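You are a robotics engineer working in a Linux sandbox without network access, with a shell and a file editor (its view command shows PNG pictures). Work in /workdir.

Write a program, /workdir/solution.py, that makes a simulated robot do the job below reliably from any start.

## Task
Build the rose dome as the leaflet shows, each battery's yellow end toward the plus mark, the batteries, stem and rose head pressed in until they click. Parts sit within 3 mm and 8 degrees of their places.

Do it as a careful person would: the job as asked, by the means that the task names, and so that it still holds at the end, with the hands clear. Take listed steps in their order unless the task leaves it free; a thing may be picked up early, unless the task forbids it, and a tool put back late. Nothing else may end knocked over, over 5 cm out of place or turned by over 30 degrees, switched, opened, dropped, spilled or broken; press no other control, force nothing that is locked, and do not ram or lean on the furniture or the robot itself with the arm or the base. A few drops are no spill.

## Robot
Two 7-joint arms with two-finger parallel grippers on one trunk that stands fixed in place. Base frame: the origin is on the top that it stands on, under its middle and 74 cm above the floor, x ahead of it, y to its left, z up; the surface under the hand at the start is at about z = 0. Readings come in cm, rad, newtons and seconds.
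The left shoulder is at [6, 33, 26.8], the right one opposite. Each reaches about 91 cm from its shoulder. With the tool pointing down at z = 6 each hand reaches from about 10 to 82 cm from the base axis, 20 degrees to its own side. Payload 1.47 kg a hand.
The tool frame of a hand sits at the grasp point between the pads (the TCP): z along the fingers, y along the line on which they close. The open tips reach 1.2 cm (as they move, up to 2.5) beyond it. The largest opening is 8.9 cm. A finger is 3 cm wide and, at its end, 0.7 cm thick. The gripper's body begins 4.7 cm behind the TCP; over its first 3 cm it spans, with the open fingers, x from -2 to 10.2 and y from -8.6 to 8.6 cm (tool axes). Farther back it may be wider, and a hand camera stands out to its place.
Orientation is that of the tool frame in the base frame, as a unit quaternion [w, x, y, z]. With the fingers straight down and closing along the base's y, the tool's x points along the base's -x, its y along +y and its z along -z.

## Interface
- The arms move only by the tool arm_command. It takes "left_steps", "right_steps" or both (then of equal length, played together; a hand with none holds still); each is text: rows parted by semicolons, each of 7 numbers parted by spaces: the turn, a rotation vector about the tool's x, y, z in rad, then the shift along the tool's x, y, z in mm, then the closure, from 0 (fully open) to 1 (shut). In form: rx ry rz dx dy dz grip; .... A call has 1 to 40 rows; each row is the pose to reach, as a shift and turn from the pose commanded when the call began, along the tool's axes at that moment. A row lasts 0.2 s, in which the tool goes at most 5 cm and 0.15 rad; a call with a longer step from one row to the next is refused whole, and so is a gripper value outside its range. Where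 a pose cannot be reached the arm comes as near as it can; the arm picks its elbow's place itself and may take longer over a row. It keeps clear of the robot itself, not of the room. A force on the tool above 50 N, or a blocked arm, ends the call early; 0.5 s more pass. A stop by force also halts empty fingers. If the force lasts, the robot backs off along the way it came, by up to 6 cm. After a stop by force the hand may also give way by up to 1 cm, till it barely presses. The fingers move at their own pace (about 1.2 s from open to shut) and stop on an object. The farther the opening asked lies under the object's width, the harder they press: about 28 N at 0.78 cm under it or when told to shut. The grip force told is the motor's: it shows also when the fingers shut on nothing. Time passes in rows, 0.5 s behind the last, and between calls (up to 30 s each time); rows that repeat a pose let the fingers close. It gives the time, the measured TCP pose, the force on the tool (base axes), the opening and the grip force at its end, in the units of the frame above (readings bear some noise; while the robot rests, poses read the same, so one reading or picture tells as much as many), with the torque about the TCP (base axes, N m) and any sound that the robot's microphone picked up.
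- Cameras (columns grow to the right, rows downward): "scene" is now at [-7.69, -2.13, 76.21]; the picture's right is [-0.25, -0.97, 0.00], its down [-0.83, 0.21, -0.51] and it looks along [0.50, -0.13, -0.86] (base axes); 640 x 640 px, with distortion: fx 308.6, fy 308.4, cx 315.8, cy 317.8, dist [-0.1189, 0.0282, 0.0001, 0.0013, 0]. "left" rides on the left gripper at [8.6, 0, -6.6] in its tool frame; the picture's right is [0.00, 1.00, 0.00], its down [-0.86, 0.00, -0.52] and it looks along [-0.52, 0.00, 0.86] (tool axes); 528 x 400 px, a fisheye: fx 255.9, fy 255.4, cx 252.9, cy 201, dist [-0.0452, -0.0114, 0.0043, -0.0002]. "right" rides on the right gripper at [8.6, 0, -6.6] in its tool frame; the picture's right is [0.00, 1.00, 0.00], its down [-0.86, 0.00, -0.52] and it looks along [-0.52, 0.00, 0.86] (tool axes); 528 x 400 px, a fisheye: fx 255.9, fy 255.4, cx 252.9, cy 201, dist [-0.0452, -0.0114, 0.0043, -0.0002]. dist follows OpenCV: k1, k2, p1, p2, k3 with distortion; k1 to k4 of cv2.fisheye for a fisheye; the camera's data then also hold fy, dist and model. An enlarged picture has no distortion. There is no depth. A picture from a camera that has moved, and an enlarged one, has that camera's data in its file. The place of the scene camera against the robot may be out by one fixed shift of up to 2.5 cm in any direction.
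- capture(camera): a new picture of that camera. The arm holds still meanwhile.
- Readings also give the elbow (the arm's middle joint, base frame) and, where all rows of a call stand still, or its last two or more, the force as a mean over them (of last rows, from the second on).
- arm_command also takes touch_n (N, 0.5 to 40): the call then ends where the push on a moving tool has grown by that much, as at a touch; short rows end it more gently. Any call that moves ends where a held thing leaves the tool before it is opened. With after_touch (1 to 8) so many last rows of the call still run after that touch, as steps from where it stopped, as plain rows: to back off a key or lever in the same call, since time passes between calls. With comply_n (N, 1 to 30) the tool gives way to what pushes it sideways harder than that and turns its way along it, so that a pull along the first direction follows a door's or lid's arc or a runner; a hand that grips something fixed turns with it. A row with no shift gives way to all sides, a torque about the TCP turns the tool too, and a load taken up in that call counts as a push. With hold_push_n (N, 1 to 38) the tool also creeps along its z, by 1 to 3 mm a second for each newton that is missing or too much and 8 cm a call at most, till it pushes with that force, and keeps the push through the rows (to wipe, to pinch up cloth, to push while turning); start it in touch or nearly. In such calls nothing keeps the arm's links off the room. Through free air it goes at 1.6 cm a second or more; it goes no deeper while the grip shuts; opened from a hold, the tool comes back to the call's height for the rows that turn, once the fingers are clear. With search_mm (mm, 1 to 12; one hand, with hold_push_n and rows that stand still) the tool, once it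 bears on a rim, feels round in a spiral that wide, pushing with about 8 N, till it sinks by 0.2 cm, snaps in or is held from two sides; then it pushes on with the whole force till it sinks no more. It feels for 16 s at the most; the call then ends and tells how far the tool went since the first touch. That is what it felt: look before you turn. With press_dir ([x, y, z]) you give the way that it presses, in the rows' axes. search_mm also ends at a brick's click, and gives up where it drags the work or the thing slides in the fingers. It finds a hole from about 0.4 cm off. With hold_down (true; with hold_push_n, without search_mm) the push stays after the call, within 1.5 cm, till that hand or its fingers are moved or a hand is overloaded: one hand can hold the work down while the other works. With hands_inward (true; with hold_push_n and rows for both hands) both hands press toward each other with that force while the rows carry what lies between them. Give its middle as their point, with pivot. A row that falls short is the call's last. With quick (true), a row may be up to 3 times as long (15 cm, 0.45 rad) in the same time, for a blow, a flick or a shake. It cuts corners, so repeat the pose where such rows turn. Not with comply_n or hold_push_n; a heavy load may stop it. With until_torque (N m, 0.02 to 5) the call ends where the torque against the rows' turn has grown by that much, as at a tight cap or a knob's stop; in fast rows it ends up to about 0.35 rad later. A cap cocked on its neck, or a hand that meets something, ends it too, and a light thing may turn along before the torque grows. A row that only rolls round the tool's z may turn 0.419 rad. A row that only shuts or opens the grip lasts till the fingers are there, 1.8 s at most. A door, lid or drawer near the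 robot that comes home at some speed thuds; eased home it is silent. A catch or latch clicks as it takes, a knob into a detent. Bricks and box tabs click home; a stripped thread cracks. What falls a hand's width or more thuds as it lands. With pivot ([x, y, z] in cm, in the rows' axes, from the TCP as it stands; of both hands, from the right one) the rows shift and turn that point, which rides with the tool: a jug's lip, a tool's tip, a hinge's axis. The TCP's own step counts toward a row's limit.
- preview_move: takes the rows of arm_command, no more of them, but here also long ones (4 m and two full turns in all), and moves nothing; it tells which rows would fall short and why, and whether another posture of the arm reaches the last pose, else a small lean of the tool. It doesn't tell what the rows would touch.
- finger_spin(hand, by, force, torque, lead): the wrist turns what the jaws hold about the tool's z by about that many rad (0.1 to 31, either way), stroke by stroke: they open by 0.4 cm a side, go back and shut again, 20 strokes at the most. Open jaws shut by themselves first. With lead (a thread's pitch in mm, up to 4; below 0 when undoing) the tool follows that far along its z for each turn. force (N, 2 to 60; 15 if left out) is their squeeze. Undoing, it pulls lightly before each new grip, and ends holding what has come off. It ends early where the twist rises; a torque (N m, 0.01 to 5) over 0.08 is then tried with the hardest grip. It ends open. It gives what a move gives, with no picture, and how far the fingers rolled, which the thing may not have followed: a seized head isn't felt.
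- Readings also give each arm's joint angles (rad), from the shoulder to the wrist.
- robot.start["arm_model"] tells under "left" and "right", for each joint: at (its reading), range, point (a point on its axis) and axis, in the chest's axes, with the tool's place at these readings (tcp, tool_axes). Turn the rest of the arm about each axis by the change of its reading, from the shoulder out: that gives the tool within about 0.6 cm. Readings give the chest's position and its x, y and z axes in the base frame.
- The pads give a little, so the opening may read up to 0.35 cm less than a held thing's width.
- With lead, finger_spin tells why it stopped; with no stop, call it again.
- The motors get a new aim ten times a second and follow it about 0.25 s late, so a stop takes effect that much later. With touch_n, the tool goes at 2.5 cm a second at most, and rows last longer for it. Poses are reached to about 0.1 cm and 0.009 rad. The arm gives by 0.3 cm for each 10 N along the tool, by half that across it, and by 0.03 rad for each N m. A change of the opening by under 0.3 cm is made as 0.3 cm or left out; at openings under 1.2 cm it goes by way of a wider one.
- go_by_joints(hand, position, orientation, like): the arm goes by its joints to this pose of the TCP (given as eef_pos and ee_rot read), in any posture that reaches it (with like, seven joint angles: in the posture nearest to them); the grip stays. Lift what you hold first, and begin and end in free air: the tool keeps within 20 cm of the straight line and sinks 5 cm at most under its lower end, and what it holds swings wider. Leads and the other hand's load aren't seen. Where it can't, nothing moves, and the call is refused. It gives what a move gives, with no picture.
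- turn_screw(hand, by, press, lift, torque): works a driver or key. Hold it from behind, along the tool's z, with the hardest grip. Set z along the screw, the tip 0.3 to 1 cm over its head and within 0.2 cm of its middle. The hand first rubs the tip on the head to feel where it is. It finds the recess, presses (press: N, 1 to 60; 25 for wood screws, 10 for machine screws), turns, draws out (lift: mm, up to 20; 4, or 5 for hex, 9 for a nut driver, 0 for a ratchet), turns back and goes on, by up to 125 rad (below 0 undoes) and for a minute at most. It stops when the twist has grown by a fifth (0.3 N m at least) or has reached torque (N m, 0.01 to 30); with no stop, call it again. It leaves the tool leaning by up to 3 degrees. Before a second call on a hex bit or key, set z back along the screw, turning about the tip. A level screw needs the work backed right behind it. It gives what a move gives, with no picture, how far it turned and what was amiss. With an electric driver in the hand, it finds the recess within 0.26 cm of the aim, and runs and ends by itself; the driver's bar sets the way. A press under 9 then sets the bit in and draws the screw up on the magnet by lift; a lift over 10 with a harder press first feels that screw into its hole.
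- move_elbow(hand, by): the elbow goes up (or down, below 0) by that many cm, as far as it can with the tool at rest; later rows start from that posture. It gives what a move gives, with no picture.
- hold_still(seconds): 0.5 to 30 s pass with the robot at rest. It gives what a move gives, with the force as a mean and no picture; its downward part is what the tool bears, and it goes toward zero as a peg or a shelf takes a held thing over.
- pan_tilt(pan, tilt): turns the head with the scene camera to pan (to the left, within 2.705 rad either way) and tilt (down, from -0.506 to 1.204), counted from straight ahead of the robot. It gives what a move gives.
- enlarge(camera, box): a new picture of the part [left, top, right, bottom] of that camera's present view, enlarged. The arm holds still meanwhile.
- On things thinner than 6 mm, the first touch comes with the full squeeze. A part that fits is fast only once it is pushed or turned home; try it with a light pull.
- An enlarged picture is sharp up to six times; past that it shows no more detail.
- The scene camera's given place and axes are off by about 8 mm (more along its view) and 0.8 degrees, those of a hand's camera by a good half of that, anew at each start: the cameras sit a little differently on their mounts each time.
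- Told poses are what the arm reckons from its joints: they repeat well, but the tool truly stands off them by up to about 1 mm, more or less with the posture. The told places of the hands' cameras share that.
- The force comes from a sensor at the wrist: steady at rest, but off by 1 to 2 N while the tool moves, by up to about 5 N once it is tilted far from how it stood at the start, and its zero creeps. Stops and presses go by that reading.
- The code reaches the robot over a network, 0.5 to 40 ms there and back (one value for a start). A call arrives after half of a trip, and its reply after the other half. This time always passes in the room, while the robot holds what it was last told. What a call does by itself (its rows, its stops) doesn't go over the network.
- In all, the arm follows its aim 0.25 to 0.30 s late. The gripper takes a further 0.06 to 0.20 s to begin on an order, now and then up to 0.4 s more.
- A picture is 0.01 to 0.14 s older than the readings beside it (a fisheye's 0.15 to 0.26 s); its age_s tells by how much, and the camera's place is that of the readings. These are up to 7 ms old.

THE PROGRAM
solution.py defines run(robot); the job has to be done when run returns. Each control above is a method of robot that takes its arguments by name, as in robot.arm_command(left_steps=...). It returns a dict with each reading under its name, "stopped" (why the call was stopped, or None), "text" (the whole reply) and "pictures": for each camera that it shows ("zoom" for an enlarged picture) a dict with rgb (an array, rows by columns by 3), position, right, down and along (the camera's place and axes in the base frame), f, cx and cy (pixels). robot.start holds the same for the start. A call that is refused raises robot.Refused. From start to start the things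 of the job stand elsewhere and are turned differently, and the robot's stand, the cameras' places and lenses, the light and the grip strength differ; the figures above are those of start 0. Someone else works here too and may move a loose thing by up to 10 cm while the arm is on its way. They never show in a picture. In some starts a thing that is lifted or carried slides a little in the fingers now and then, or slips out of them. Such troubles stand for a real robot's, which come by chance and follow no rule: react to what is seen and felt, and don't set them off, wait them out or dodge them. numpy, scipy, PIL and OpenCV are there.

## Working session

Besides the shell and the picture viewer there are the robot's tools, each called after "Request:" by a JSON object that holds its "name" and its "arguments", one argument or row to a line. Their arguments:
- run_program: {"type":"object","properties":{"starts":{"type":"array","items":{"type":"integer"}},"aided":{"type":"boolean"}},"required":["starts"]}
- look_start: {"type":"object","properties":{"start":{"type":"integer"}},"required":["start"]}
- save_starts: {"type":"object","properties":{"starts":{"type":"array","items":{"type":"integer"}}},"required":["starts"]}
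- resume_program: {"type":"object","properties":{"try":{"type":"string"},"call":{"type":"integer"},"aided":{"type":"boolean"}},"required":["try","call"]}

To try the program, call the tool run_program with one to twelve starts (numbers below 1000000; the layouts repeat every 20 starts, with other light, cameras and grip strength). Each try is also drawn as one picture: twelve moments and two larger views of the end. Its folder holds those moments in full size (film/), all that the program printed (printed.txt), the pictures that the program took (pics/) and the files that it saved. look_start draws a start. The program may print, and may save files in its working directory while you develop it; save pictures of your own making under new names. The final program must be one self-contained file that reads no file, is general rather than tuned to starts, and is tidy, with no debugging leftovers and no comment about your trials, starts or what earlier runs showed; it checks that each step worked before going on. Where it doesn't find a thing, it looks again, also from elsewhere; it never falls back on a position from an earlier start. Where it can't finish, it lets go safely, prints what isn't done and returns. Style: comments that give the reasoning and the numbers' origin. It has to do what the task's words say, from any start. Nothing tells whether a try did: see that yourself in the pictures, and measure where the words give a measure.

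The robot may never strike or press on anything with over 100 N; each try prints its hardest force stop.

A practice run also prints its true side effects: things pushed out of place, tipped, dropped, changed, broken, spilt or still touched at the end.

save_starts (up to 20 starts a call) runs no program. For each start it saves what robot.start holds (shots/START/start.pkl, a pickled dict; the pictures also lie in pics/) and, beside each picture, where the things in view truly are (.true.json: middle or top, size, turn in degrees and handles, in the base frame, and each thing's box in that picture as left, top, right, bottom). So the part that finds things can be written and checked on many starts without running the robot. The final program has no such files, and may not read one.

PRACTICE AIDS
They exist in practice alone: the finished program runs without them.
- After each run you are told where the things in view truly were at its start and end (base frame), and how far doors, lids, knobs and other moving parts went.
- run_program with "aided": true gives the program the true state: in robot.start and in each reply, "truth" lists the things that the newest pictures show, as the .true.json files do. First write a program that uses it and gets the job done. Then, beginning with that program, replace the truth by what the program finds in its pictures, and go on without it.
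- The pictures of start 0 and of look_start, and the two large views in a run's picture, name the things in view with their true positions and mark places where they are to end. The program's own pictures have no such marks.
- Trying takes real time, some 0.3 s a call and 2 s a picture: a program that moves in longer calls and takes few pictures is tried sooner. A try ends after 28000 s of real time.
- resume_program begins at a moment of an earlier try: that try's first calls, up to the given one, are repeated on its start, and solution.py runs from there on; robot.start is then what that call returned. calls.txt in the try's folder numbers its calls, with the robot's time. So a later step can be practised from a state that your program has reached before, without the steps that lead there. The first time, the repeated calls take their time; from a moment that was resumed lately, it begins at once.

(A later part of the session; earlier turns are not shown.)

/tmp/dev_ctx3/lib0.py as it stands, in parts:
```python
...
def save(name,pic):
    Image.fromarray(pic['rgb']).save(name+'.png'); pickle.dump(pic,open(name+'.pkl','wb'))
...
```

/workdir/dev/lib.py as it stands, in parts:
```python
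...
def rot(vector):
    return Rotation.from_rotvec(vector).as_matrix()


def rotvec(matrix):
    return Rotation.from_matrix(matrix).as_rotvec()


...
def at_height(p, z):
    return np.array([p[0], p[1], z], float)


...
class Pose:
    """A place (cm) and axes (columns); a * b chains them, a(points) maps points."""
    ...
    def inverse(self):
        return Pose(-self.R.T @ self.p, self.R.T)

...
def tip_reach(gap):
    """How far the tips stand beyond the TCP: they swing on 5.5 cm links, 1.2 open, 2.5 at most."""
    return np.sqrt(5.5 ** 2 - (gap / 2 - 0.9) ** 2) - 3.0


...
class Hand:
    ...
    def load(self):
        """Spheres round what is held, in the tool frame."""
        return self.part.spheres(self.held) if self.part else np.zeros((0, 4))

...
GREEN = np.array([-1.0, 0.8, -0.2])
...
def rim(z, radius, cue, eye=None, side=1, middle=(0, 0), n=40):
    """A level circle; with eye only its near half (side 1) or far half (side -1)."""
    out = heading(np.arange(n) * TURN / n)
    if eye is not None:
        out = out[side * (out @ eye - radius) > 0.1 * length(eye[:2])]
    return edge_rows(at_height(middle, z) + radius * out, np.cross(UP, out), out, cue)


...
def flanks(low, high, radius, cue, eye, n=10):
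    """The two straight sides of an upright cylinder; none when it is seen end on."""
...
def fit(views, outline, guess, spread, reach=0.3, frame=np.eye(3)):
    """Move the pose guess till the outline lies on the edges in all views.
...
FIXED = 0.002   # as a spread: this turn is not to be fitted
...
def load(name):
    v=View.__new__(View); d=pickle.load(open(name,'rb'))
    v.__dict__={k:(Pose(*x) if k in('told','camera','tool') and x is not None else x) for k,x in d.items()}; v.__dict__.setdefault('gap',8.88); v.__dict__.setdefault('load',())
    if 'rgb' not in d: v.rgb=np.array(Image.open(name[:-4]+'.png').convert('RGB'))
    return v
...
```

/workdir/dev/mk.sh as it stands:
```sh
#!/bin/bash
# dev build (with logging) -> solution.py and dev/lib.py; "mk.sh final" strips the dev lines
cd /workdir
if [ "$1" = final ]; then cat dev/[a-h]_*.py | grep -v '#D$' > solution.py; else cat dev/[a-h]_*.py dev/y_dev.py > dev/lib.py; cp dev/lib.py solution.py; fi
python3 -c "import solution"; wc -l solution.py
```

```bash
cd /workdir && cat dev/c_cam.py && dev/mk.sh
```

```text
# ---------------------------------------------------------------- pictures

class View:
    """A picture with its camera: maps points of the base frame to pixels and back."""

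    def __init__(self, picture, mount=Pose(), tool=None, gap=FULL_GAP, load=()):
        self.rgb, self.tool, self.gap, self.load = picture["rgb"], tool, gap, load
        axes = np.column_stack([picture[k] for k in ("right", "down", "along")])
        self.told = Pose(picture["position"], Rotation.from_matrix(axes).as_matrix())
        self.camera = self.told * mount
        self.focal = np.array([picture["f"], picture.get("fy", picture["f"])])
        self.centre = np.array([picture["cx"], picture["cy"]])
        self.model, self.dist = picture.get("model"), picture.get("dist")
        self.size = np.array(self.rgb.shape[1::-1])

    def pixels(self, points, camera=None):
        c = (camera or self.camera).inverse()(points)
        flat = c[..., :2] / np.maximum(c[..., 2:], 1e-3)
        k = self.dist
        if self.model == "fisheye":
            angle = np.arctan2(length(c[..., :2]), c[..., 2])
            flat = unit(c[..., :2]) * (angle * np.polyval([*k[::-1], 1], angle ** 2))[..., None]
        elif k is not None:
            a, b, r2 = flat[..., 0], flat[..., 1], np.minimum((flat ** 2).sum(-1), 4)
            s = np.polyval([k[4], k[1], k[0], 1], r2)
            flat = np.stack([a * s + 2 * k[2] * a * b + k[3] * (r2 + 2 * a * a),
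                             b * s + k[2] * (r2 + 2 * b * b) + 2 * k[3] * a * b], -1)
        return flat * self.focal + self.centre

    def rays(self, pixels):
        """Directions through these pixels; for enlarged pictures, which have no distortion."""
        flat = (np.asarray(pixels, float) - self.centre) / self.focal
        return unit(np.concatenate([flat, np.ones_like(flat[..., :1])], -1)) @ self.camera.R.T

    @cached_property
    def shades(self):
        """Log of the colours, so that a step between two colours is the same in any light."""
        return np.log(cv2.GaussianBlur(self.rgb.astype(np.float32), (0, 0), 1.0) + 10)

    def scale(self, point):
        """Pixels per cm at this point."""
        return self.focal[0] / max(self.camera.axis @ (point - self.camera.p), 5.0)

    def shows(self, points):
        """Which points lie in the picture and not behind the camera's own fingers or their load."""
        pixels = self.pixels(points)
        seen = ((pixels > 3) & (pixels < self.size - 4)).all(-1)
        if self.tool is not None:
            back, tip = self.tool.inverse(), tip_reach(self.gap)
            eye = back(self.camera.p)
            way = back(points) - eye + 1e-9
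            for side in (1, -1):
                corners = np.array([[-FINGER_HALF - 0.1, side * (self.gap / 2 - 0.04), -9],
                                    [FINGER_HALF + 0.1, side * (self.gap / 2 + 1.3), tip + 0.1]])
                hits = (corners[:, None] - eye) / way.reshape(-1, 3)
                enter, leave = hits.min(0).max(1), hits.max(0).min(1)
                seen &= ~((enter < leave) & (enter < 1.03)).reshape(seen.shape)
            for *middle, radius in self.load:
                share = np.clip(way @ (middle - eye) / (way ** 2).sum(-1), 0, 1)
                seen &= length(eye + share[..., None] * way - middle) > radius
        return seen


def sample(image, pixels):
    pixels = np.asarray(pixels, np.float32)
    return cv2.remap(image, pixels[..., 0], pixels[..., 1], cv2.INTER_LINEAR,
                     borderMode=cv2.BORDER_REPLICATE)


# ---------------------------------------------------------------- fitting outlines

# An outline is a function from the eye's place, in the thing's own frame, to rows of 12
# numbers: a point on a visible edge, the edge's direction, the way out of the shape, and
# a cue, weights on log red, green and blue whose sum is higher inside than outside.
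DARK = np.array([-0.33, -0.33, -0.33])
BRIGHT = -DARK
YELLOW = np.array([0.4, 0.4, -0.8])
GREEN = np.array([-1.0, 0.8, -0.2])
RED = np.array([0.8, -0.9, -0.1])
WOOD = np.array([1.6, -1.0, -0.8])
PAPER = np.array([-2.0, 0.0, 2.0])
ANY = np.zeros(3)   # any change of colour


def edge_rows(points, along, out, cue):
    return np.hstack([np.broadcast_to(a, np.shape(points)) for a in (points, along, out, cue)])


def rim(z, radius, cue, eye=None, side=1, middle=(0, 0), n=40):
    """A level circle; with eye only its near half (side 1) or far half (side -1)."""
    out = heading(np.arange(n) * TURN / n)
    if eye is not None:
        out = out[side * (out @ eye - radius) > 0.1 * length(eye[:2])]
    return edge_rows(at_height(middle, z) + radius * out, np.cross(UP, out), out, cue)


def stroke(a, b, out, cue, n=10):
    """A straight edge from a to b."""
    a, b = np.array(a, float), np.array(b, float)
    return edge_rows(a + np.linspace(0.08, 0.92, n)[:, None] * (b - a), unit(b - a), out, cue)


def flanks(low, high, radius, cue, eye, n=10):
    """The two straight sides of an upright cylinder; none when it is seen end on."""
    if length(eye[:2]) < max(1.5 * radius, 0.15 * abs(eye[2])):
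        return np.zeros((0, 12))
    spread = np.arccos(radius / length(eye[:2]))
    outs = heading(bearing(eye) + np.array([spread, -spread]))
    return np.vstack([stroke(radius * out + low * UP, radius * out + high * UP, out, cue, n)
                      for out in outs])


def turned(pose, rows):
    """Rows given in the frame pose."""
    return np.hstack([pose(rows[:, :3]), rows[:, 3:6] @ pose.R.T, rows[:, 6:9] @ pose.R.T, rows[:, 9:]])


def moved(pose, outline):
    """The outline of a thing that has this pose."""
    return lambda eye: turned(pose, outline(pose.inverse()(eye)))


def in_picture(view, pose, outline):
    """The outline's visible rows, with their pixels and outward normals in the picture."""
    rows = outline(pose.inverse()(view.camera.p))
    rows = rows[view.shows(pose(rows[:, :3]))]
    pixels = view.pixels(pose(rows[:, :3]))
    along, out = (view.pixels(pose(rows[:, :3] + 0.01 * rows[:, k:k + 3])) - pixels for k in (3, 6))
    normals = unit(along)[:, ::-1] * [1, -1]
    return rows, pixels, normals * np.sign((normals * out).sum(1, keepdims=True))


def contrast(steps, cues):
    """How well colour steps (inside minus outside; last axis) agree with their cues."""
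    return np.where(cues.any(-1), (steps * cues).sum(-1), length(steps) * 0.58)


def find_edges(view, pose, outline, reach):
    """For each outline point the best edge within reach cm, across the outline.

    Gives the points, the edges' pixels, their normals and their weights (0: no edge).
    """
    rows, pixels, normals = in_picture(view, pose, outline)
    if not len(rows):
        return rows[:, :3], pixels, normals, np.zeros(0)
    span = max(reach * view.scale(pose.p), 3.5)
    pitch = max(0.5, span / 30)
    across = np.arange(-span - 3 * pitch, span + 3 * pitch, pitch)
    grid = pixels[:, None] + across[:, None] * normals[:, None]
    sideways = normals[:, None, ::-1] * [1, -1]
    profile = sum(sample(view.shades, grid + s * sideways) for s in (-1.5, 0, 1.5)) / 3
    blur = max(1.0, pitch)
    # Scaled so that a sharp edge gives about the size of its step.
    steps = -ndimage.gaussian_filter1d(profile, blur / pitch, axis=1, order=1) * (3 + 2 * blur) / pitch
    strength = contrast(steps, rows[:, None, 9:])
    peaks = (strength[:, 1:-1] >= strength[:, :-2]) & (strength[:, 1:-1] > strength[:, 2:])
    merit = np.sqrt(np.maximum(strength[:, 1:-1], 0)) * peaks * np.exp(-(across[1:-1] / span) ** 2)
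    best, each = merit.argmax(1) + 1, np.arange(len(rows))
    left, top, right = (strength[each, best + k] for k in (-1, 0, 1))
    offset = across[best] + pitch * np.clip((left - right) / (2 * (left - 2 * top + right) - 1e-9), -1, 1)
    weights = np.clip((top - 0.05) / 0.12, 0, 1) * (merit.max(1) > 0)
    return rows[:, :3], pixels + offset[:, None] * normals, normals, weights


def solve_edges(misses, weights, spread, tolerance, start):
    """Robust Gauss-Newton: the numbers, expected within spread of 0, that make misses small."""
    x = start.copy()
    for _ in range(4):
        miss = misses(x)
        J = np.column_stack([(misses(x + 1e-4 * e) - miss) / 1e-4 for e in np.eye(len(x))])
        # Neighbouring edge points err together, so each counts as a quarter of a measurement.
        w = weights / (1 + (miss / tolerance) ** 2) ** 2 / (2 * tolerance) ** 2
        x -= np.linalg.solve(J.T @ (J * w[:, None]) + np.diag(spread ** -2.0),
                             J.T @ (w * miss) + x / spread ** 2)
    return x


def fit(views, outline, guess, spread, reach=0.3, frame=np.eye(3)):
    """Move the pose guess till the outline lies on the edges in all views.

    spread: how far the guess may be off along (cm) and about (rad) the axes of frame.
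    Gives the pose and the share of the outline that has an edge on it.
    """
    def posed(x):
        return Pose(guess.p + frame @ x[:3], rot(frame @ x[3:]) @ guess.R)

    def misses(x):
        pose = posed(x)
        return np.concatenate([((view.pixels(pose(points)) - pixels) * normals).sum(1)
                               / view.scale(guess.p)
                               for view, (points, pixels, normals, _) in zip(views, found)])

    x, finest = np.zeros(6), 1.0 / min(view.scale(guess.p) for view in views)
    for share in (1, 0.7, 0.45, 0.3, 0.2, 0.2):
        found = [find_edges(view, posed(x), outline, reach * share) for view in views]
        weights = np.concatenate([f[3] for f in found])
        if weights.sum() < 6:
            return guess, 0.0
        x = solve_edges(misses, weights, np.array(spread, float), max(reach * share / 3, finest), x)
    return posed(x), float(np.mean(weights * (np.abs(misses(x)) < max(0.035, 1.5 * finest))))


def search(view, outline, guesses, reach, level=UP):
    """Slide each guess across the picture by up to reach cm; gives the best pose and its score.

    The shift is made in the plane at right angles to level.
    """
    scale = view.scale(guesses[0].p)
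    shrink = max(1.0, reach * scale / 40, scale / 30)
    image = cv2.GaussianBlur(view.shades, (0, 0), 0.6 * shrink)
    n = int(reach * scale / shrink) + 1
    shifts = np.mgrid[-n:n + 1, -n:n + 1].reshape(2, -1).T * shrink
    shifts = shifts[length(shifts) <= reach * scale + shrink]
    best = guesses[0], 0.0
    for guess in guesses:
        rows, pixels, normals = in_picture(view, guess, outline)
        if len(rows) < 8:
            continue
        grid, side = pixels[:, None] + shifts, 1.5 * shrink * normals[:, None]
        strength = contrast(sample(image, grid - side) - sample(image, grid + side), rows[:, None, 9:])
        score = np.tanh(strength / 0.25).mean(0)
        if score.max() > best[1]:
            anchor = guess(rows[:, :3].mean(0))
            ray = view.rays(view.pixels(anchor) + shifts[score.argmax()])
            reached = view.camera.p + ray * (level @ (anchor - view.camera.p)) / (level @ ray)
            best = guess.shifted(reached - anchor), float(score.max())
    return best


def scan(view, rows, yaws, middle, radius, pitch):
    """Try an outline, as seen from above, at every place of the table near middle and at each yaw.

    Gives the best few poses with their scores (0 to 1).
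    """
    n, margin = int(radius / pitch), int(length(rows[:, :2]).max() / pitch) + 3
    grid = at_height(middle, 0) + pitch * np.mgrid[-n - margin:n + margin + 1, -n - margin:n + margin + 1,
                                                   0:1][..., 0].transpose(1, 2, 0)
    image = cv2.GaussianBlur(view.shades, (0, 0), max(0.01, 0.5 * pitch * view.scale(at_height(middle, 0)) - 1))
    # The picture is laid flat once for each height and cue, so that trying all places is a shift.
    kinds, kind = np.unique(np.column_stack([np.round(2 * rows[:, 2]) / 2, rows[:, 9:]]), axis=0, return_inverse=True)
    flat = [sample(image @ np.float32(k[1:] / 0.3), view.pixels(grid + k[0] * UP)) for k in kinds]
    scores = np.zeros((len(yaws), 2 * n + 1, 2 * n + 1), np.float32)
    for score, yaw in zip(scores, yaws):
        at = turned(upright([0, 0, 0], yaw), rows)
        inside, outside = (np.rint(at[:, :2] / pitch + s * at[:, 6:8]).astype(int) + margin for s in (-1.1, 1.1))
        for k, (a, b), (c, d) in zip(kind.ravel(), inside, outside):
            step = flat[k][a:a + 2 * n + 1, b:b + 2 * n + 1] - flat[k][c:c + 2 * n + 1, d:d + 2 * n + 1]
            score += np.clip(step, -1, 1, out=step)
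    places = grid[margin:-margin, margin:-margin]
    best = scores.max(0) / len(rows) * view.shows(places + rows[:, 2].max() * UP)
    found = []
    for _ in range(6):
        i, j = np.unravel_index(best.argmax(), best.shape)
        found.append((upright(places[i, j], yaws[scores[:, i, j].argmax()]), float(best[i, j])))
        best[length(places - places[i, j]) < 1.5 + 0.3 * margin * pitch] = 0
    return found


def crossing(eyes, points, guess):
    """Where the lines from the eyes through these points meet; guess settles what they leave open."""
    across = [np.eye(3) - np.outer(way, way) for way in unit(np.array(points) - eyes)]
    weak = 0.001 * np.eye(3)
    return np.linalg.solve(sum(across) + weak, sum(a @ eye for a, eye in zip(across, eyes)) + weak @ guess)


def locate(views, outline, guesses, reach, spread):
    """Find an outline within reach cm of one of the guesses in each view, then fit it in all."""
    found = [search(view, outline, guesses, reach) for view in views]
    best = max(found, key=lambda f: f[1])[0]
    middle = best.R @ outline(100 * UP)[:, :3].mean(0)
    points = [pose.p + middle for pose, _ in found]
    met = crossing([view.camera.p for view in views], points, best.p + middle) - middle
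    if length(met - best.p) < 3 * spread[2] + 0.3:
        best = Pose(met, best.R)
    return fit(views, outline, best, spread)


def calibrate(views, poses, outline):
    """The camera's true pose in its told frame, from views of one thing that stands on the table.

    poses: the thing as fitted in each view alone, which pins down its edges there.
    Gives that mount and the thing's pose.
    """
    found = [find_edges(view, pose, outline, 0.06) for view, pose in zip(views, poses)]

    def unpack(x):
        return Pose(x[:3], rot(x[3:6])), upright(at_height(poses[0].p, 0) + x[6:9], poses[0].yaw + x[9])

    def misses(x):
        mount, pose = unpack(x)
        return np.concatenate([((view.pixels(pose(points), view.told * mount) - pixels) * normals).sum(1)
                               / view.scale(poses[0].p)
                               for view, (points, pixels, normals, _) in zip(views, found)])

    # A mount is off by about 5 mm and half a degree; the arm knows the table's height to 1 mm.
    spread = np.array([0.5, 0.5, 0.5, 0.01, 0.01, 0.01, 2, 2, 0.03, 0.2])
    x = np.zeros(10)
    for tolerance in (1.0, 0.3, 0.1):
        x = solve_edges(misses, np.concatenate([f[3] for f in found]), spread, tolerance, x)
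    return unpack(x)


1966 solution.py
```

Request:
{"name": "run_program", "arguments": {
  "starts": [3]
}}

```text
start 3: the program ran to its end; ended at 618 s after 460 calls; force stops 2, the hardest at 50 N; side effects: none; picture: runs/030_start3/film.png
truly, at the start (base frame, cm): marble dome base middle [42.8, 1.6, 3.2], turned 41.0 degrees; moss cover middle [11.3, -12.4, 2.0], turned 71.0 degrees; light ring middle [64.5, 31.7, 0.6], turned 3.0 degrees; large leaf pair middle [9.4, 13.4, 0.9], turned 48.0 degrees; small leaf trio middle [33.8, 56.5, 0.9], turned 41.0 degrees; sepal star middle [45.1, 18.6, 0.6], turned -162.0 degrees; clear dome middle [45.4, -23.5, 10.4], turned 5.0 degrees; satin bow middle [30.3, -19.8, 1.4], turned 59.0 degrees; battery middle [22.0, -8.4, 0.7], turned 127.0 degrees; battery middle [28.2, -7.0, 0.7], turned 64.0 degrees; rose stem middle [47.8, 44.0, 5.1], turned -90.0 degrees; silk rose head middle [31.9, 17.7, 2.2], turned 167.0 degrees; battery rest middle [26.5, 21.2, 0.6], turned -95.0 degrees; leaflet middle [68.2, -4.4, 13.3], turned -90.0 degrees; peg board middle [43.8, 35.5, 1.4], turned -90.0 degrees
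truly, at the end (base frame, cm): marble dome base middle [42.6, 1.7, 3.2], turned 41.0 degrees; moss cover middle [42.5, 1.7, 4.4], turned 67.0 degrees; light ring middle [42.4, 1.8, 5.8], turned -159.0 degrees; large leaf pair middle [9.4, 13.4, 0.9], turned 48.0 degrees; small leaf trio middle [33.8, 56.5, 0.9], turned 41.0 degrees; sepal star middle [45.1, 18.6, 0.6], turned -162.0 degrees; clear dome middle [45.4, -23.5, 10.4], turned 5.0 degrees; satin bow middle [30.3, -19.8, 1.4], turned 59.0 degrees; battery middle [44.5, -0.5, 3.5], turned 41.0 degrees; battery middle [40.6, 3.9, 3.5], turned 40.0 degrees; rose stem middle [37.1, 56.6, 0.5], turned 159.0 degrees; silk rose head middle [31.9, 17.7, 2.2], turned 167.0 degrees; peg board middle [43.8, 35.5, 1.4], turned -90.0 degrees; battery rest middle [26.5, 21.2, 0.6], turned -95.0 degrees
stem: it does not go home
stem: it does not go home
stem: from close by it is not where it was seen
stem: from close by it is not where it was seen
stem: from close by it is not where it was seen
Stopped: the stem would not go in. Not built in: stem, leaf pair, leaf trio, sepal star, rose head, dome, bow.
```

```bash
cd /workdir && sed -n '/===== stem/,$p' runs/030_start3/log.txt | cut -c1-230 | head -150; ls runs/030_start3 | grep '^s' | tr '\n' ' '
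```

```text
===== stem 310.6
plan stem 48 [(1.4, 'l', -0.0, 0.97), (1.5, 'l', -0.0, 1.02), (1.5, 'l', -0.0, 0.99)]
  [031_glance_stem cpu 31]
glance stem left [47.92 44.36  1.2 ] missing []
plan stem 48 [(1.5, 'l', -0.0, 1.03), (1.5, 'l', -0.0, 1.02), (1.5, 'l', -0.0, 1.02)]
  [032_take_stem cpu 32]
gauge [47.7  44.04  1.15] moved [-0.22 -0.32 -0.05] yaw -0.0 tilt 0.0 score 0.97
closed 0.57 26.6 off [-0.01  0.02  0.03] F [-0.1  0.2  0.2]
  [033_held_stem cpu 32]
held [-0.08  0.02 -0.  ] [ 0.03  0.25 -0.  ] score 0.57 gap 0.57
  [034_glance_base cpu 32]
glance base left [42.6   1.64  0.  ] missing []
  [035_base cpu 33]
base [42.61  1.61 -0.02] moved [ 0.   -0.04 -0.02] yaw 41.0 score 0.64 top [-0.    0.02  0.01] 0.93
  [036_held_stem cpu 33]
held [-1.19  0.11 -0.01] [ 0.02  0.31 -0.  ] score 0.69 gap 0.57
lowered [ 0.02 -0.08  1.59] F [ 0.4 -0.3  0. ] M [0.0, 0.02, -0.02] 0.57
SEARCH [0.56 0.14 1.46]  None
  [037_base cpu 34]
base [42.56  1.69 -0.08] moved [-0.04  0.06 -0.07] yaw 41.0 score 0.61 top [ 0.03 -0.02  0.01] 0.64
  [038_held_stem cpu 34]
held [ 0.   -0.09 -0.  ] [-0.09  0.03  0.  ] score 0.69 gap 0.57
lowered [ 0.06 -0.14  1.59] F [ 1.6 -1.1  2.6] M [-0.08, -0.08, -0.01] 0.57
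SEARCH [0.49 0.13 1.51]  None
  [039_base cpu 35]
base [42.57  1.69 -0.02] moved [-0.03  0.03  0.05] yaw 41.0 score 0.59 top [ 0.01 -0.04  0.01] 0.89
  [040_held_stem cpu 35]
held [ 0.05 -0.01 -0.  ] [ 0.12  0.08 -0.  ] score 0.68 gap 0.57
lowered [ 0.01 -0.07  1.57] F [-0.1  0.4  2.1] M [0.02, 0.0, 0.0] 0.57
SEARCH [0.41 0.24 1.46]  None
TROUBLE stem it does not go home
lowered [ 0.02 -0.    0.07] F [ 0.3 -0.3  0.4] M [-0.01, -0.03, -0.01] 0.57
===== stem 436.7
plan stem 48 [(1.5, 'l', -0.0, 1.05), (1.5, 'l', -0.0, 1.04), (1.5, 'l', -0.0, 1.06)]
  [041_glance_stem cpu 36]
glance stem left [47.72 44.05  1.2 ] missing []
plan stem 48 [(1.5, 'l', -0.0, 1.06), (1.5, 'l', -0.0, 1.05), (1.5, 'l', -0.0, 1.04)]
  [042_take_stem cpu 36]
gauge [48.55 45.05  1.17] moved [ 0.83  1.   -0.03] yaw -0.1 tilt 0.0 score 0.85
plan stem 47 [(1.4, 'l', -0.0, 0.93), (1.4, 'l', -0.0, 0.94), (1.4, 'l', -0.0, 0.89)]
  [043_take_stem cpu 37]
gauge [48.52 45.03  1.18] moved [-0.03 -0.02  0.  ] yaw -0.1 tilt 0.1 score 0.84
closed 0.59 26.3 off [-0.04  0.06 -0.04] F [0.  0.1 0.1]
  [044_held_stem cpu 38]
held [-0.2  -0.12 -0.  ] [ 0.07 -1.01  0.  ] score 0.59 gap 0.59
  [045_glance_base cpu 38]
glance base left [42.58  1.65  0.  ] missing []
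  [046_base cpu 39]
base [42.58  1.69 -0.01] moved [-0.    0.04 -0.01] yaw 41.0 score 0.59 top [ 0.01 -0.04  0.01] 0.91
  [047_held_stem cpu 39]
held [-1.13  0.06 -0.02] [-0.1   0.34  0.  ] score 0.74 gap 0.59
lowered [0.05 0.04 1.55] F [-0.2  0.3  0.6] M [-0.04, -0.04, -0.01] 0.59
STOP [43.11  1.39 10.85] [42.99  1.27 10.86] [ 0.65  0.21  0.06  2.16 -0.02  0.76 -0.14] [-0.18] stopped in row 3 (left hand): the force on the tool passed its limit at 50 N (the readings are from after the stop); the commanded po
SEARCH [0.17 0.16 1.54]  stopped in row 3 (left hand): the force on the tool passed its limit at 50 N (the readings are from after the stop); the commanded pose is now the measured one
  [048_base cpu 39]
base [42.55  1.7  -0.09] moved [-0.04  0.05 -0.09] yaw 41.0 score 0.62 top [ 0.   -0.02  0.01] 0.95
  [049_held_stem cpu 40]
held [-0.11 -0.03  0.  ] [ 0.11 -0.78  0.  ] score 0.68 gap 0.59
lowered [ 0.08 -0.07  1.6 ] F [ 0.4 -0.2  1. ] M [-0.04, -0.04, -0.01] 0.59
STOP [43.13  1.47 10.82] [43.    1.19 10.84] [ 0.63  0.2   0.07  2.17 -0.01  0.74 -0.15] [-0.06] stopped in row 3 (left hand): the force on the tool passed its limit at 50 N (the readings are from after the stop); the commanded po
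SEARCH [0.21 0.21 1.58]  stopped in row 3 (left hand): the force on the tool passed its limit at 50 N (the readings are from after the stop); the commanded pose is now the measured one
  [050_base cpu 40]
base [42.58  1.69 -0.04] moved [0.03 0.01 0.04] yaw 41.0 score 0.62 top [-0.   -0.02  0.01] 0.86
  [051_held_stem cpu 40]
held [0.02 0.04 0.  ] [ 0.12 -0.64  0.  ] score 0.72 gap 0.59
lowered [ 0.03 -0.03  1.56] F [-0.2  0.1  0.6] M [0.01, -0.04, 0.0] 0.59
SEARCH [ 0.66 -0.46  1.38]  None
lowered [ 0.61 -0.46  1.41] F [0.1 0.5 3. ] M [-0.04, -0.08, 0.0] 0.59
STOP [43.79  0.38  9.62] [43.51  0.86 10.7 ] [ 0.61  0.26  0.11  2.14 -0.04  0.71 -0.13] [-0.39] stopped in row 3 (left hand): it sank and bears again, or is held from two sides; the commanded pose is now the measured one
SEARCH [ 0.89 -0.94  0.33]  stopped in row 3 (left hand): it sank and bears again, or is held from two sides; the commanded pose is now the measured one
lowered [ 0.88 -0.93  0.33] F [-0.4  0.   1.7] M [0.01, -0.07, 0.0] 0.59
  press [43.8   0.36  9.6 ] [-0.6  0.6  4. ] 0.59
  press [43.78  0.38  9.57] [-0.4  0.7  6.8] 0.59
  press [43.79  0.41  9.53] [-0.6 -0.1  8.4] 0.59
  press [43.77  0.41  9.5 ] [-0.7  0.9 11.4] 0.59
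  press [43.77  0.42  9.49] [-0.6  0.6 12.8] 0.59
  press [43.76  0.39  9.47] [-2.2  1.5 16.1] 0.59
  press [43.75  0.4   9.46] [-0.8  0.3 17.4] 0.59
  press [43.75  0.4   9.44] [-2.2  1.6 20.6] 0.59
  press [43.73  0.41  9.42] [-1.1  1.2 23. ] 0.59
  press [43.75  0.41  9.41] [-2.1  2.  24.8] 0.59
  press [43.73  0.42  9.4 ] [-1.8  2.  27.2] 0.59
  press [43.73  0.43  9.38] [-2.6  1.7 30. ] 0.59
  press [43.73  0.43  9.36] [-2.8  2.9 33.5] 0.59
  press [43.71  0.44  9.36] [-1.3  1.9 34.2] 0.59
TROUBLE stem it does not go home
lowered [-0.03 -0.01 -0.27] F [0.4 0.2 0.5] M [-0.03, -0.03, -0.02] 0.59
===== stem 572.1
plan stem 47 [(1.5, 'l', -0.0, 0.63), (1.5, 'l', -0.0, 0.67), (1.5, 'l', -0.0, 0.69)]
  [052_glance_stem cpu 41]
glance stem left [47.9  44.22  1.2 ] missing []
plan stem 48 [(1.5, 'l', -0.0, 1.04), (1.5, 'l', -0.0, 1.04), (1.5, 'l', -0.0, 1.05)]
  [053_take_stem cpu 42]
gauge [49.08 44.83  1.17] moved [ 1.18  0.61 -0.03] yaw -0.1 tilt 0.0 score 0.04
TROUBLE stem from close by it is not where it was seen
===== stem 587.2
plan stem 48 [(1.5, 'l', -0.0, 1.04), (1.5, 'l', -0.0, 1.05), (1.5, 'l', -0.0, 1.05)]
  [054_glance_stem cpu 43]
glance stem left [47.7  44.22  1.2 ] missing []
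plan stem 48 [(1.5, 'l', -0.0, 1.07), (1.5, 'l', -0.0, 1.04), (1.5, 'l', -0.0, 1.03)]
  [055_take_stem cpu 43]
gauge [48.52 42.97  1.2 ] moved [ 0.82 -1.25  0.  ] yaw -0.1 tilt 0.0 score 0.03
TROUBLE stem from close by it is not where it was seen
===== stem 603.2
plan stem 48 [(1.5, 'l', -0.0, 1.04), (1.5, 'l', -0.0, 1.03), (1.5, 'l', -0.0, 1.06)]
  [056_glance_stem cpu 44]
glance stem left [47.7  44.22  1.2 ] missing []
plan stem 48 [(1.5, 'l', -0.0, 1.03), (1.5, 'l', -0.0, 1.03), (1.5, 'l', -0.0, 1.06)]
  [057_take_stem cpu 45]
gauge [48.64 44.83  1.2 ] moved [0.94 0.61 0.  ] yaw -0.1 tilt 0.0 score 0.04
TROUBLE stem from close by it is not where it was seen
GAVE UP the stem would not go in
END 617.7
s001_glance_base.jpg s002_glance_base.jpg s003_glance_battery.jpg s004_take_battery.jpg s005_held_battery.jpg s006_glance_base.jpg s007_base.jpg s008_held_battery.jpg s009_inspect_battery.jpg s010_glance_battery.jpg s011_take_battery.jpg s012_held_battery.jpg s013_glance_base.jpg s014_base.jpg s015_held_battery.jpg s016_inspect_battery.jpg s017_glance_cover.jpg s018_take_cover.jpg s019_held_cover.jpg s020_glance_base.jpg s021_base.jpg s022_held_cover.jpg s023_inspect_cover.jpg s024_glance_ring.jpg s025_take_ring.jpg s026_held_ring.jpg s027_glance_base.jpg s028_base.jpg s029_held_ring.jpg s030_inspect_ring.jpg s031_glance_stem.jpg s032_take_stem.jpg s033_held_stem.jpg s034_glance_base.jpg s035_base.jpg s036_held_stem.jpg s037_base.jpg s038_held_stem.jpg s039_base.jpg s040_held_stem.jpg s041_glance_stem.jpg s042_take_stem.jpg s043_take_stem.jpg s044_held_stem.jpg s045_glance_base.jpg s046_base.jpg s047_held_stem.jpg s048_base.jpg s049_held_stem.jpg s050_base.jpg s051_held_stem.jpg s052_glance_stem.jpg s053_take_stem.jpg s054_glance_stem.jpg s055_take_stem.jpg s056_glance_stem.jpg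 s057_take_stem.jpg solution.py 
```

View /workdir/runs/030_start3/film.png

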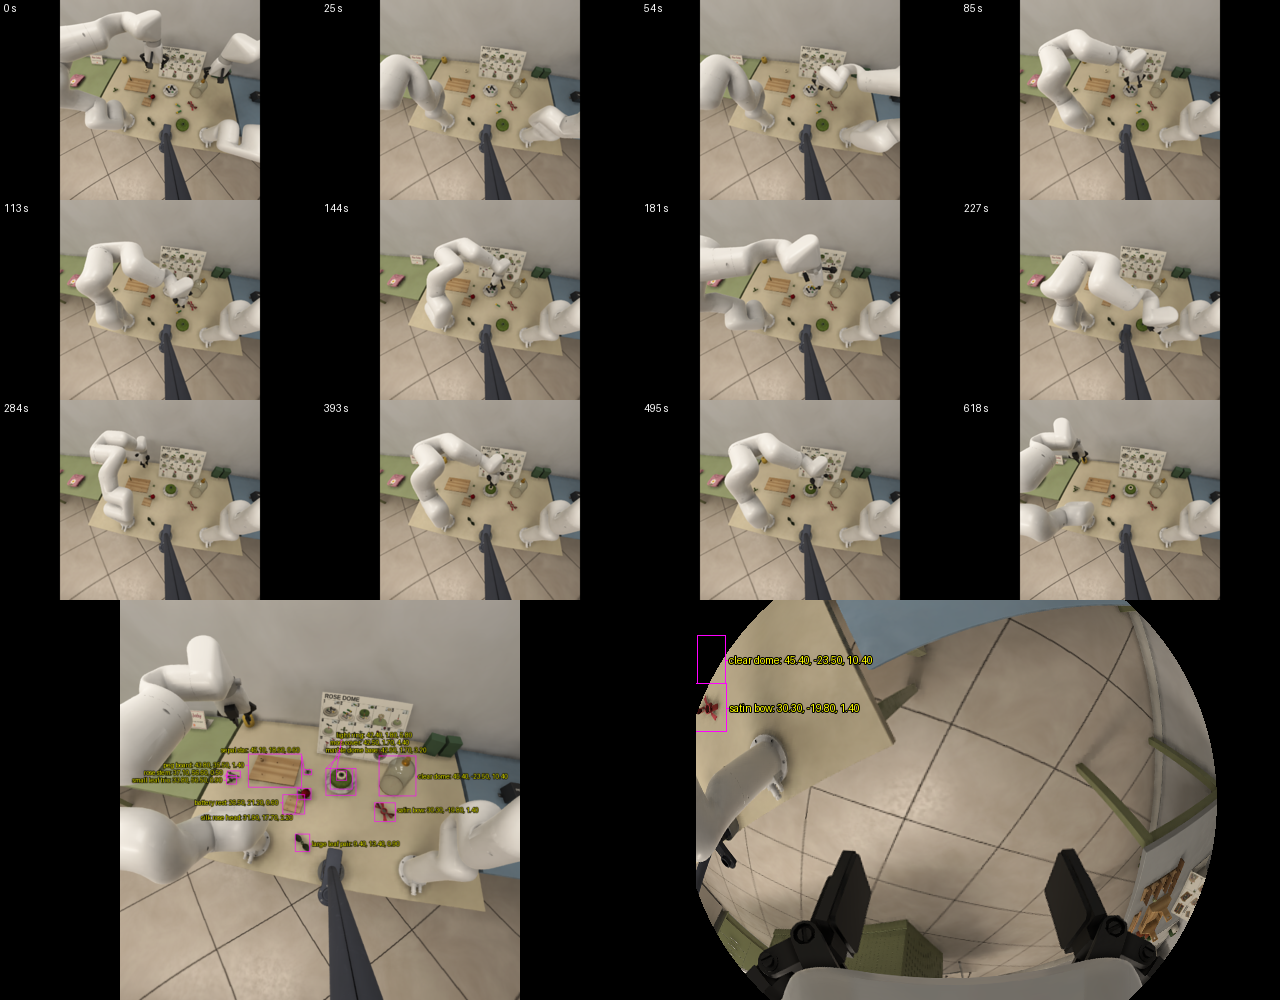

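```bash
cd /workdir && python3 - <<'E'
from PIL import Image
import numpy as np
d='runs/030_start3/'
fs=['s033_held_stem.jpg','s036_held_stem.jpg','s044_held_stem.jpg','s047_held_stem.jpg']
im=np.hstack([np.array(Image.open(d+f)) for f in fs[:2]]); im2=np.hstack([np.array(Image.open(d+f)) for f in fs[2:]])
Image.fromarray(np.vstack([im,im2])).save('/tmp/a.png')
E
```

```text
(no output)
```

View /tmp/a.png

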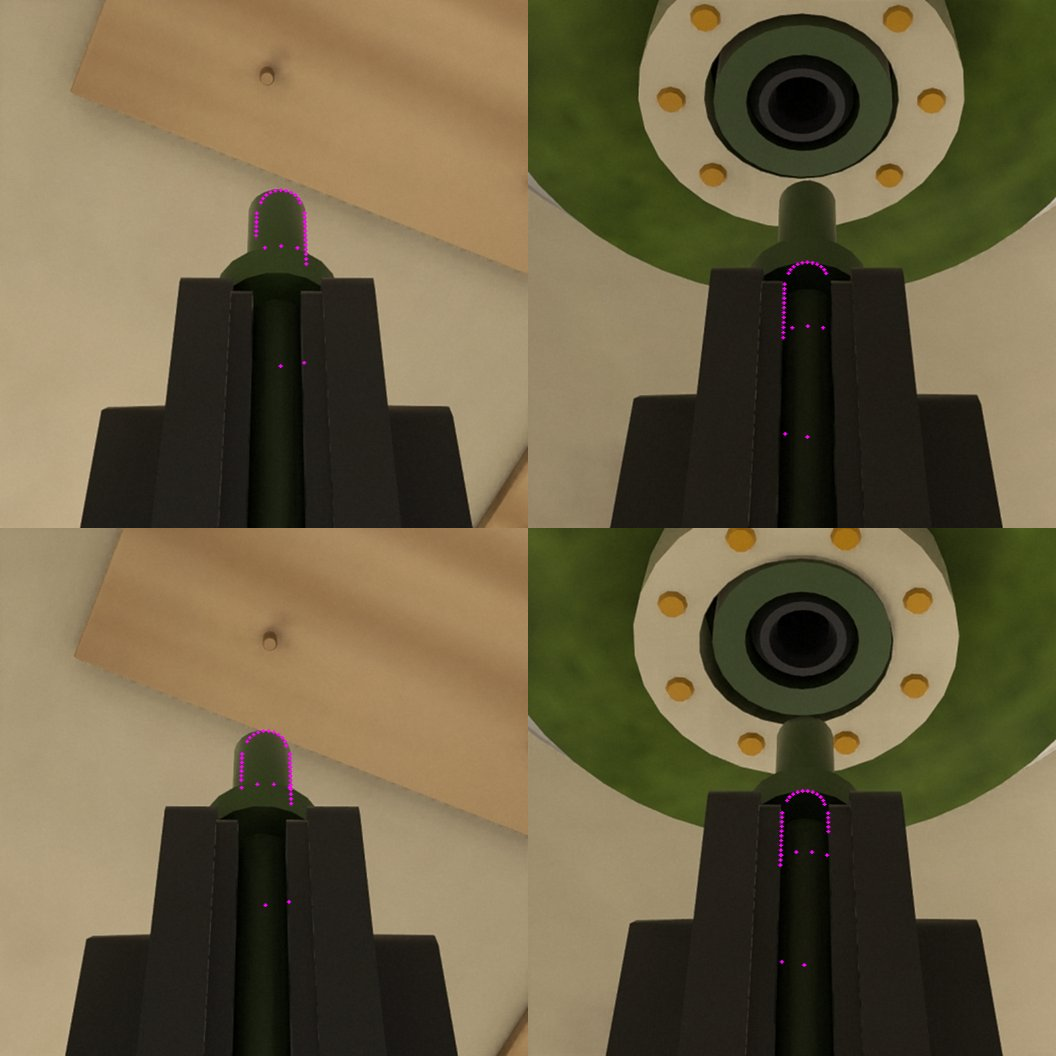

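```bash
cd /workdir && export OMP_NUM_THREADS=1 && cat > /tmp/t1.py <<'E'
import sys; sys.path.insert(0,'/workdir/dev')
from lib import *
import glob
d='/workdir/runs/030_start3/'
for n in ('033','044'):
    v=load(glob.glob(d+f'v{n}*0.pkl')[0]); p=Pose(*pickle.load(open(glob.glob(d+f'm{n}*')[0],'rb'))[0])
    print((v.tool.inverse()*p).p, tip_reach(v.gap), v.gap, v.tool.inverse()(v.camera.p))
    v.tool_=v.tool; 
    for r in (0.28,0.3,0.32,0.34):
      for cr in (0.6,0.65,0.7):
        o=lambda eye: np.vstack([flanks(0.1, 1.0, r, GREEN, eye, 12), rim(0.0, r, GREEN, eye, 1, n=24), rim(1.6, cr, GREEN, eye, 1, n=40)[lambda a:0 if 0 else slice(None)] if 0 else rim(1.6, cr, GREEN, eye, 1, n=40)])
        t=v.tool; v.tool=None
        q,s=fit([v],o,p,[0.3,0.15,0.04,0.02,0.05,FIXED],0.15,frame=t.R); v.tool=t
        print(n,r,cr,round(s,2),(t.inverse()*q).p)
E
python3 /tmp/t1.py; grep -h "held\|closed" runs/029_start3/log.txt | grep -v "\[0[0-9][0-9]_" | cut -c1-150
```

```text
[ 0.64 -0.04  4.52] 2.465507753173533 0.57 [ 8.49 -0.03 -6.3 ]
033 0.28 0.6 0.7 [ 0.58 -0.04  4.52]
033 0.28 0.65 0.61 [ 0.57 -0.08  4.52]
033 0.28 0.7 0.66 [ 0.56 -0.04  4.52]
033 0.3 0.6 0.68 [ 0.72 -0.06  4.52]
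033 0.3 0.65 0.63 [ 0.54 -0.05  4.52]
033 0.3 0.7 0.6 [ 0.54 -0.06  4.52]
033 0.32 0.6 0.73 [ 0.71 -0.08  4.52]
033 0.32 0.65 0.85 [ 0.52 -0.08  4.52]
033 0.32 0.7 0.83 [ 0.53 -0.08  4.52]
033 0.34 0.6 0.6 [ 0.68 -0.06  4.53]
033 0.34 0.65 0.85 [ 0.49 -0.07  4.53]
033 0.34 0.7 0.84 [ 0.49 -0.07  4.53]
[ 0.5  -0.01  4.53] 2.466623729506175 0.59 [ 8.49 -0.01 -6.26]
044 0.28 0.6 0.61 [ 0.56 -0.    4.53]
044 0.28 0.65 0.63 [0.48 0.   4.53]
044 0.28 0.7 0.64 [ 0.41 -0.    4.53]
044 0.3 0.6 0.62 [ 0.57 -0.02  4.53]
044 0.3 0.65 0.56 [ 0.44 -0.02  4.53]
044 0.3 0.7 0.6 [ 0.39 -0.02  4.53]
044 0.32 0.6 0.69 [ 0.57 -0.05  4.53]
044 0.32 0.65 0.65 [ 0.53 -0.05  4.53]
044 0.32 0.7 0.71 [ 0.38 -0.05  4.53]
044 0.34 0.6 0.48 [ 0.56 -0.03  4.54]
044 0.34 0.65 0.67 [ 0.49 -0.03  4.54]
044 0.34 0.7 0.73 [ 0.35 -0.04  4.54]
closed 1.43 27.7 off [-0.02  0.01  0.02] F [-0.1  0.2  0.2]
held [-0.01  0.02  0.01] [-0.01 -0.01 -0.19] score 0.86 gap 1.43
held [0.1 0.  0. ] [-0.02  0.3   0.33] score 0.81 gap 1.43
closed 1.43 27.9 off [-0.05 -0.02  0.01] F [0.1 0.3 0.2]
held [-0.17  0.11  0.  ] [ 0.01 -0.48  0.2 ] score 0.81 gap 1.43
held [0.15 0.11 0.  ] [0.01 0.41 0.56] score 0.77 gap 1.43
closed 2.35 28.1 off [0.04 0.   0.03] F [-0.4  0.5  0.6]
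held [-0.15  0.07  0.02] [-0.37  0.42  0.  ] score 0.85 gap 2.35
held [ 0.02 -0.06  0.01] [-0.1  -0.24  0.  ] score 0.77 gap 2.35
closed 4.24 27.9 off [ 0.03 -0.03  0.02] F [-0.2  0.4  0.4]
held [-0.13 -0.   -0.01] [ 0.18 -0.2  -0.03] score 0.67 gap 4.24
held [ 0.02  0.11 -0.01] [-0.08  0.03 -0.07] score 0.82 gap 4.24
closed 0.57 27.4 off [-0.02 -0.01  0.04] F [-0.2  0.1  0.3]
held [-0.16 -0.02 -0.  ] [ 0.04  0.29 -0.  ] score 0.57 gap 0.57
held [0.03 0.01 0.  ] [-0.01 -0.34  0.  ] score 0.44 gap 0.57
closed 2.27 28.0 off [-0.01 -0.    0.04] F [-0.4 -0.9  0.1]
held [-0.01 -0.    0.01] [0.33 1.   2.28] score 0.59 gap 2.27
held [-0.03 -0.04  0.  ] [ 0.26 -0.24  0.64] score 0.59 gap 2.27
closed 4.91 27.2 off [-0.05  0.04  0.  ] F [-0.2  0.1  0.5]
held [-0.1   0.05  0.  ] [0.16 0.2  0.94] score 0.62 gap 4.91
held [-0.    0.15  0.  ] [-0.18 -0.11  0.12] score 0.66 gap 4.91
closed 3.43 27.9 off [ 0.05 -0.02  0.04] F [0.4 0.2 0.8]
held [-0.15  0.05  0.01] [-0.26 -0.23 -2.17] score 0.53 gap 3.43
held [0.06 0.08 0.01] [-0.19 -0.02 -0.11] score 0.54 gap 3.43
closed 5.48 27.3 off [ 0.04 -0.04  0.01] F [-0.7  0.4  1. ]
```

```bash
cd /workdir && export OMP_NUM_THREADS=1 && cat > /tmp/t2.py <<'E'
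import sys; sys.path.insert(0,'/workdir/dev')
from lib import *
import glob
np.set_printoptions(precision=3)
for d in ('/workdir/runs/029_start3/',):
  for f in sorted(glob.glob(d+'v*held*0.pkl')):
    v=load(f); c=v.tool.inverse()*v.told
    p=Pose(*pickle.load(open(glob.glob(d+'m'+f.split('/')[-1][1:4]+'*')[0],'rb'))[0])
    print(f.split('/')[-1], c.p, np.degrees(rotvec(c.R)), v.centre, v.focal, (v.tool.inverse()*p).p)
E
python3 /tmp/t2.py; ls runs/030_start3/pics | head -5; ls runs/030_start3/pics | wc -l; du -sh runs/030_start3; df -h /workdir | tail -1; sed -n 200,206p runs/030_start3/calls.txt | cut -c1-400
```

```text
v005_held_battery0.pkl [ 8.602  0.025 -6.53 ] [-24.554 -24.471  87.621] [272.   39.4] [600.3 600.3] [0.014 0.055 2.725]
v008_held_battery0.pkl [ 8.674  0.032 -6.523] [-24.537 -24.297  87.584] [266.8  38.6] [604.1 604.1] [0.125 0.104 2.727]
v012_held_battery0.pkl [ 8.596  0.025 -6.555] [-24.651 -24.478  87.56 ] [277.   34.9] [602.2 602.2] [-0.194  0.08   2.712]
v015_held_battery0.pkl [ 8.649  0.073 -6.539] [-24.405 -24.321  87.585] [273.9  27.5] [607.9 607.9] [-0.032  0.129  2.714]
v019_held_cover0.pkl [ 8.604  0.043 -6.533] [-24.593 -24.393  87.584] [270.6 112.6] [339.3 339.3] [-0.101  0.116  5.446]
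v022_held_cover0.pkl [ 8.612  0.027 -6.512] [-24.498 -24.465  87.543] [265.  108.8] [341.5 341.5] [-0.075  0.087  5.439]
v026_held_ring0.pkl [ 8.557 -0.024 -6.531] [-24.323 -24.598  87.621] [280.  11.] [686.6 686.6] [-0.112 -0.042  2.555]
v029_held_ring0.pkl [ 8.595  0.035 -6.516] [-24.646 -24.371  87.592] [278.2   5.4] [689.1 689.1] [-0.08   0.086  2.559]
v033_held_stem0.pkl [ 8.558 -0.041 -6.506] [-24.382 -24.626  87.621] [280.8  -5.4] [1367.5 1367.5] [ 0.562 -0.01   4.615]
v036_held_stem0.pkl [ 8.581 -0.005 -6.544] [-24.432 -24.423  87.568] [284.  -21.8] [1377.1 1377.1] [0.6   0.01  4.605]
v040_held_pair0.pkl [ 8.674 -0.008 -6.54 ] [-24.192 -24.389  87.61 ] [235.8  82.2] [352.6 352.6] [-0.     0.009  2.846]
v043_held_pair0.pkl [ 8.719 -0.024 -6.567] [-24.279 -24.524  87.501] [234.4  80.6] [354.4 354.4] [-0.035 -0.005  2.852]
v047_held_trio0.pkl [ 8.61  -0.036 -6.51 ] [-24.274 -24.608  87.627] [328.6  38.9] [477.9 477.9] [-0.09  -0.713  2.661]
v050_held_trio0.pkl [ 8.62   0.064 -6.534] [-24.498 -24.335  87.616] [324.2  34.9] [479.8 479.8] [-0.091 -0.554  2.663]
v054_held_star0.pkl [ 8.556 -0.041 -6.571] [-24.372 -24.412  87.57 ] [296.5  -9.2] [763.5 763.5] [-0.152 -0.177  2.636]
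v057_held_star0.pkl [ 8.605  0.051 -6.527] [-24.478 -24.362  87.543] [290.8 -15.1] [767.1 767.1] [-0.097 -0.065  2.666]
000_left.json
000_left.png
000_right.json
000_right.png
000_scene.json
206
62M	runs/030_start3
/dev/vda        252G  2.4G   79G   3% /
200 246.1 s arm_command
201 247.1 s hold_still
202 247.1 s enlarge
203 248.2 s arm_command
204 249.8 s hold_still
205 249.8 s enlarge
206 250.7 s arm_command
```

```bash
cd /workdir && export OMP_NUM_THREADS=1 && cat > /tmp/t3.py <<'E'
import sys; sys.path.insert(0,'/workdir/dev')
from lib import *
import glob
np.set_printoptions(precision=3)
d='/workdir/runs/030_start3/'
fs=[f for f in sorted(glob.glob(d+'v*_base?.pkl')) if 'glance' not in f]
allv=[load(f) for f in sorted(glob.glob(d+'v*.pkl'))]
cs=[v.tool.inverse()*v.told for v in allv if v.tool.p[1]>-100]
P=np.array([c.p for c in cs]); Rv=np.array([rotvec(c.R@cs[0].R.T) for c in cs])
print(P.mean(0),P.std(0),np.degrees(Rv.std(0))); print(np.corrcoef(np.hstack([P,Rv]).T))
C=Pose(P.mean(0),rot(Rv.mean(0))@cs[0].R)
A=[];B=[]
for f in fs:
    n=f.split('/')[-1][1:4]
    if int(n)<28: continue
    v=load(f); p=Pose(*pickle.load(open(glob.glob(d+'m'+n+'*')[0],'rb'))[1]); p=Pose(at_height(p.p,0),p.R)
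    mount=v.told.inverse()*v.camera
    a,s=fit([v],post_outline,p,[.3,.3,.001,FIXED,FIXED,FIXED],0.2)
    v.camera=v.tool*C*mount
    b,s2=fit([v],post_outline,p,[.3,.3,.001,FIXED,FIXED,FIXED],0.2)
    print(f[-14:],a.p,round(s,2),b.p,round(s2,2)); A.append(a.p);B.append(b.p)
print(np.std(A,0),np.std(B,0))
E
python3 /tmp/t3.py; cat runs/030_start3/pics/000_left.json
```

```text
[ 8.606  0.003 -6.528] [0.035 0.039 0.018] [0.079 0.071 0.044]
[[ 1.     0.067  0.201 -0.222  0.53   0.128]
 [ 0.067  1.    -0.16  -0.777  0.059 -0.272]
 [ 0.201 -0.16   1.     0.048 -0.135 -0.061]
 [-0.222 -0.777  0.048  1.    -0.135  0.298]
 [ 0.53   0.059 -0.135 -0.135  1.     0.193]
 [ 0.128 -0.272 -0.061  0.298  0.193  1.   ]]
v028_base0.pkl [42.61   1.638 -0.   ] 1.0 [42.639  1.642 -0.   ] 1.0
v028_base1.pkl [42.589  1.65  -0.   ] 1.0 [42.623  1.669 -0.   ] 1.0
v035_base0.pkl [42.596  1.627 -0.   ] 0.96 [42.6    1.614 -0.   ] 0.94
v035_base1.pkl [42.614  1.628 -0.   ] 0.94 [42.62   1.593 -0.   ] 0.92
v037_base0.pkl [42.56   1.622 -0.   ] 0.96 [42.626  1.618 -0.   ] 0.94
v037_base1.pkl [42.631  1.626 -0.   ] 0.96 [42.625  1.618 -0.   ] 0.96
v039_base0.pkl [42.573  1.645 -0.   ] 0.94 [42.602  1.635 -0.   ] 0.94
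v039_base1.pkl [42.596  1.648 -0.   ] 0.96 [42.627  1.634 -0.   ] 0.96
v046_base0.pkl [42.576  1.643 -0.   ] 0.96 [42.62   1.654 -0.   ] 0.92
v046_base1.pkl [42.602  1.655 -0.   ] 0.96 [42.631  1.639 -0.   ] 0.96
v048_base0.pkl [42.601  1.658 -0.   ] 0.96 [42.618  1.628 -0.   ] 0.96
v048_base1.pkl [42.581  1.615 -0.   ] 0.96 [42.644  1.61  -0.   ] 0.96
v050_base0.pkl [42.586  1.658 -0.   ] 0.96 [42.612  1.65  -0.   ] 0.96
v050_base1.pkl [42.603  1.652 -0.   ] 0.98 [42.614  1.606 -0.   ] 0.96
[0.018 0.014 0.   ] [0.012 0.02  0.   ]
{"position": [27.66, 14.54, 41.61], "right": [-0.0011, 1.0, -0.0], "down": [0.857, 0.0009, 0.5154], "along": [0.5154, 0.0006, -0.857], "f": 255.9, "cx": 252.9, "cy": 201.0, "fy": 255.4, "dist": [-0.0452, -0.0114, 0.0043, -0.0002], "model": "fisheye", "age_s": 0.221}
```

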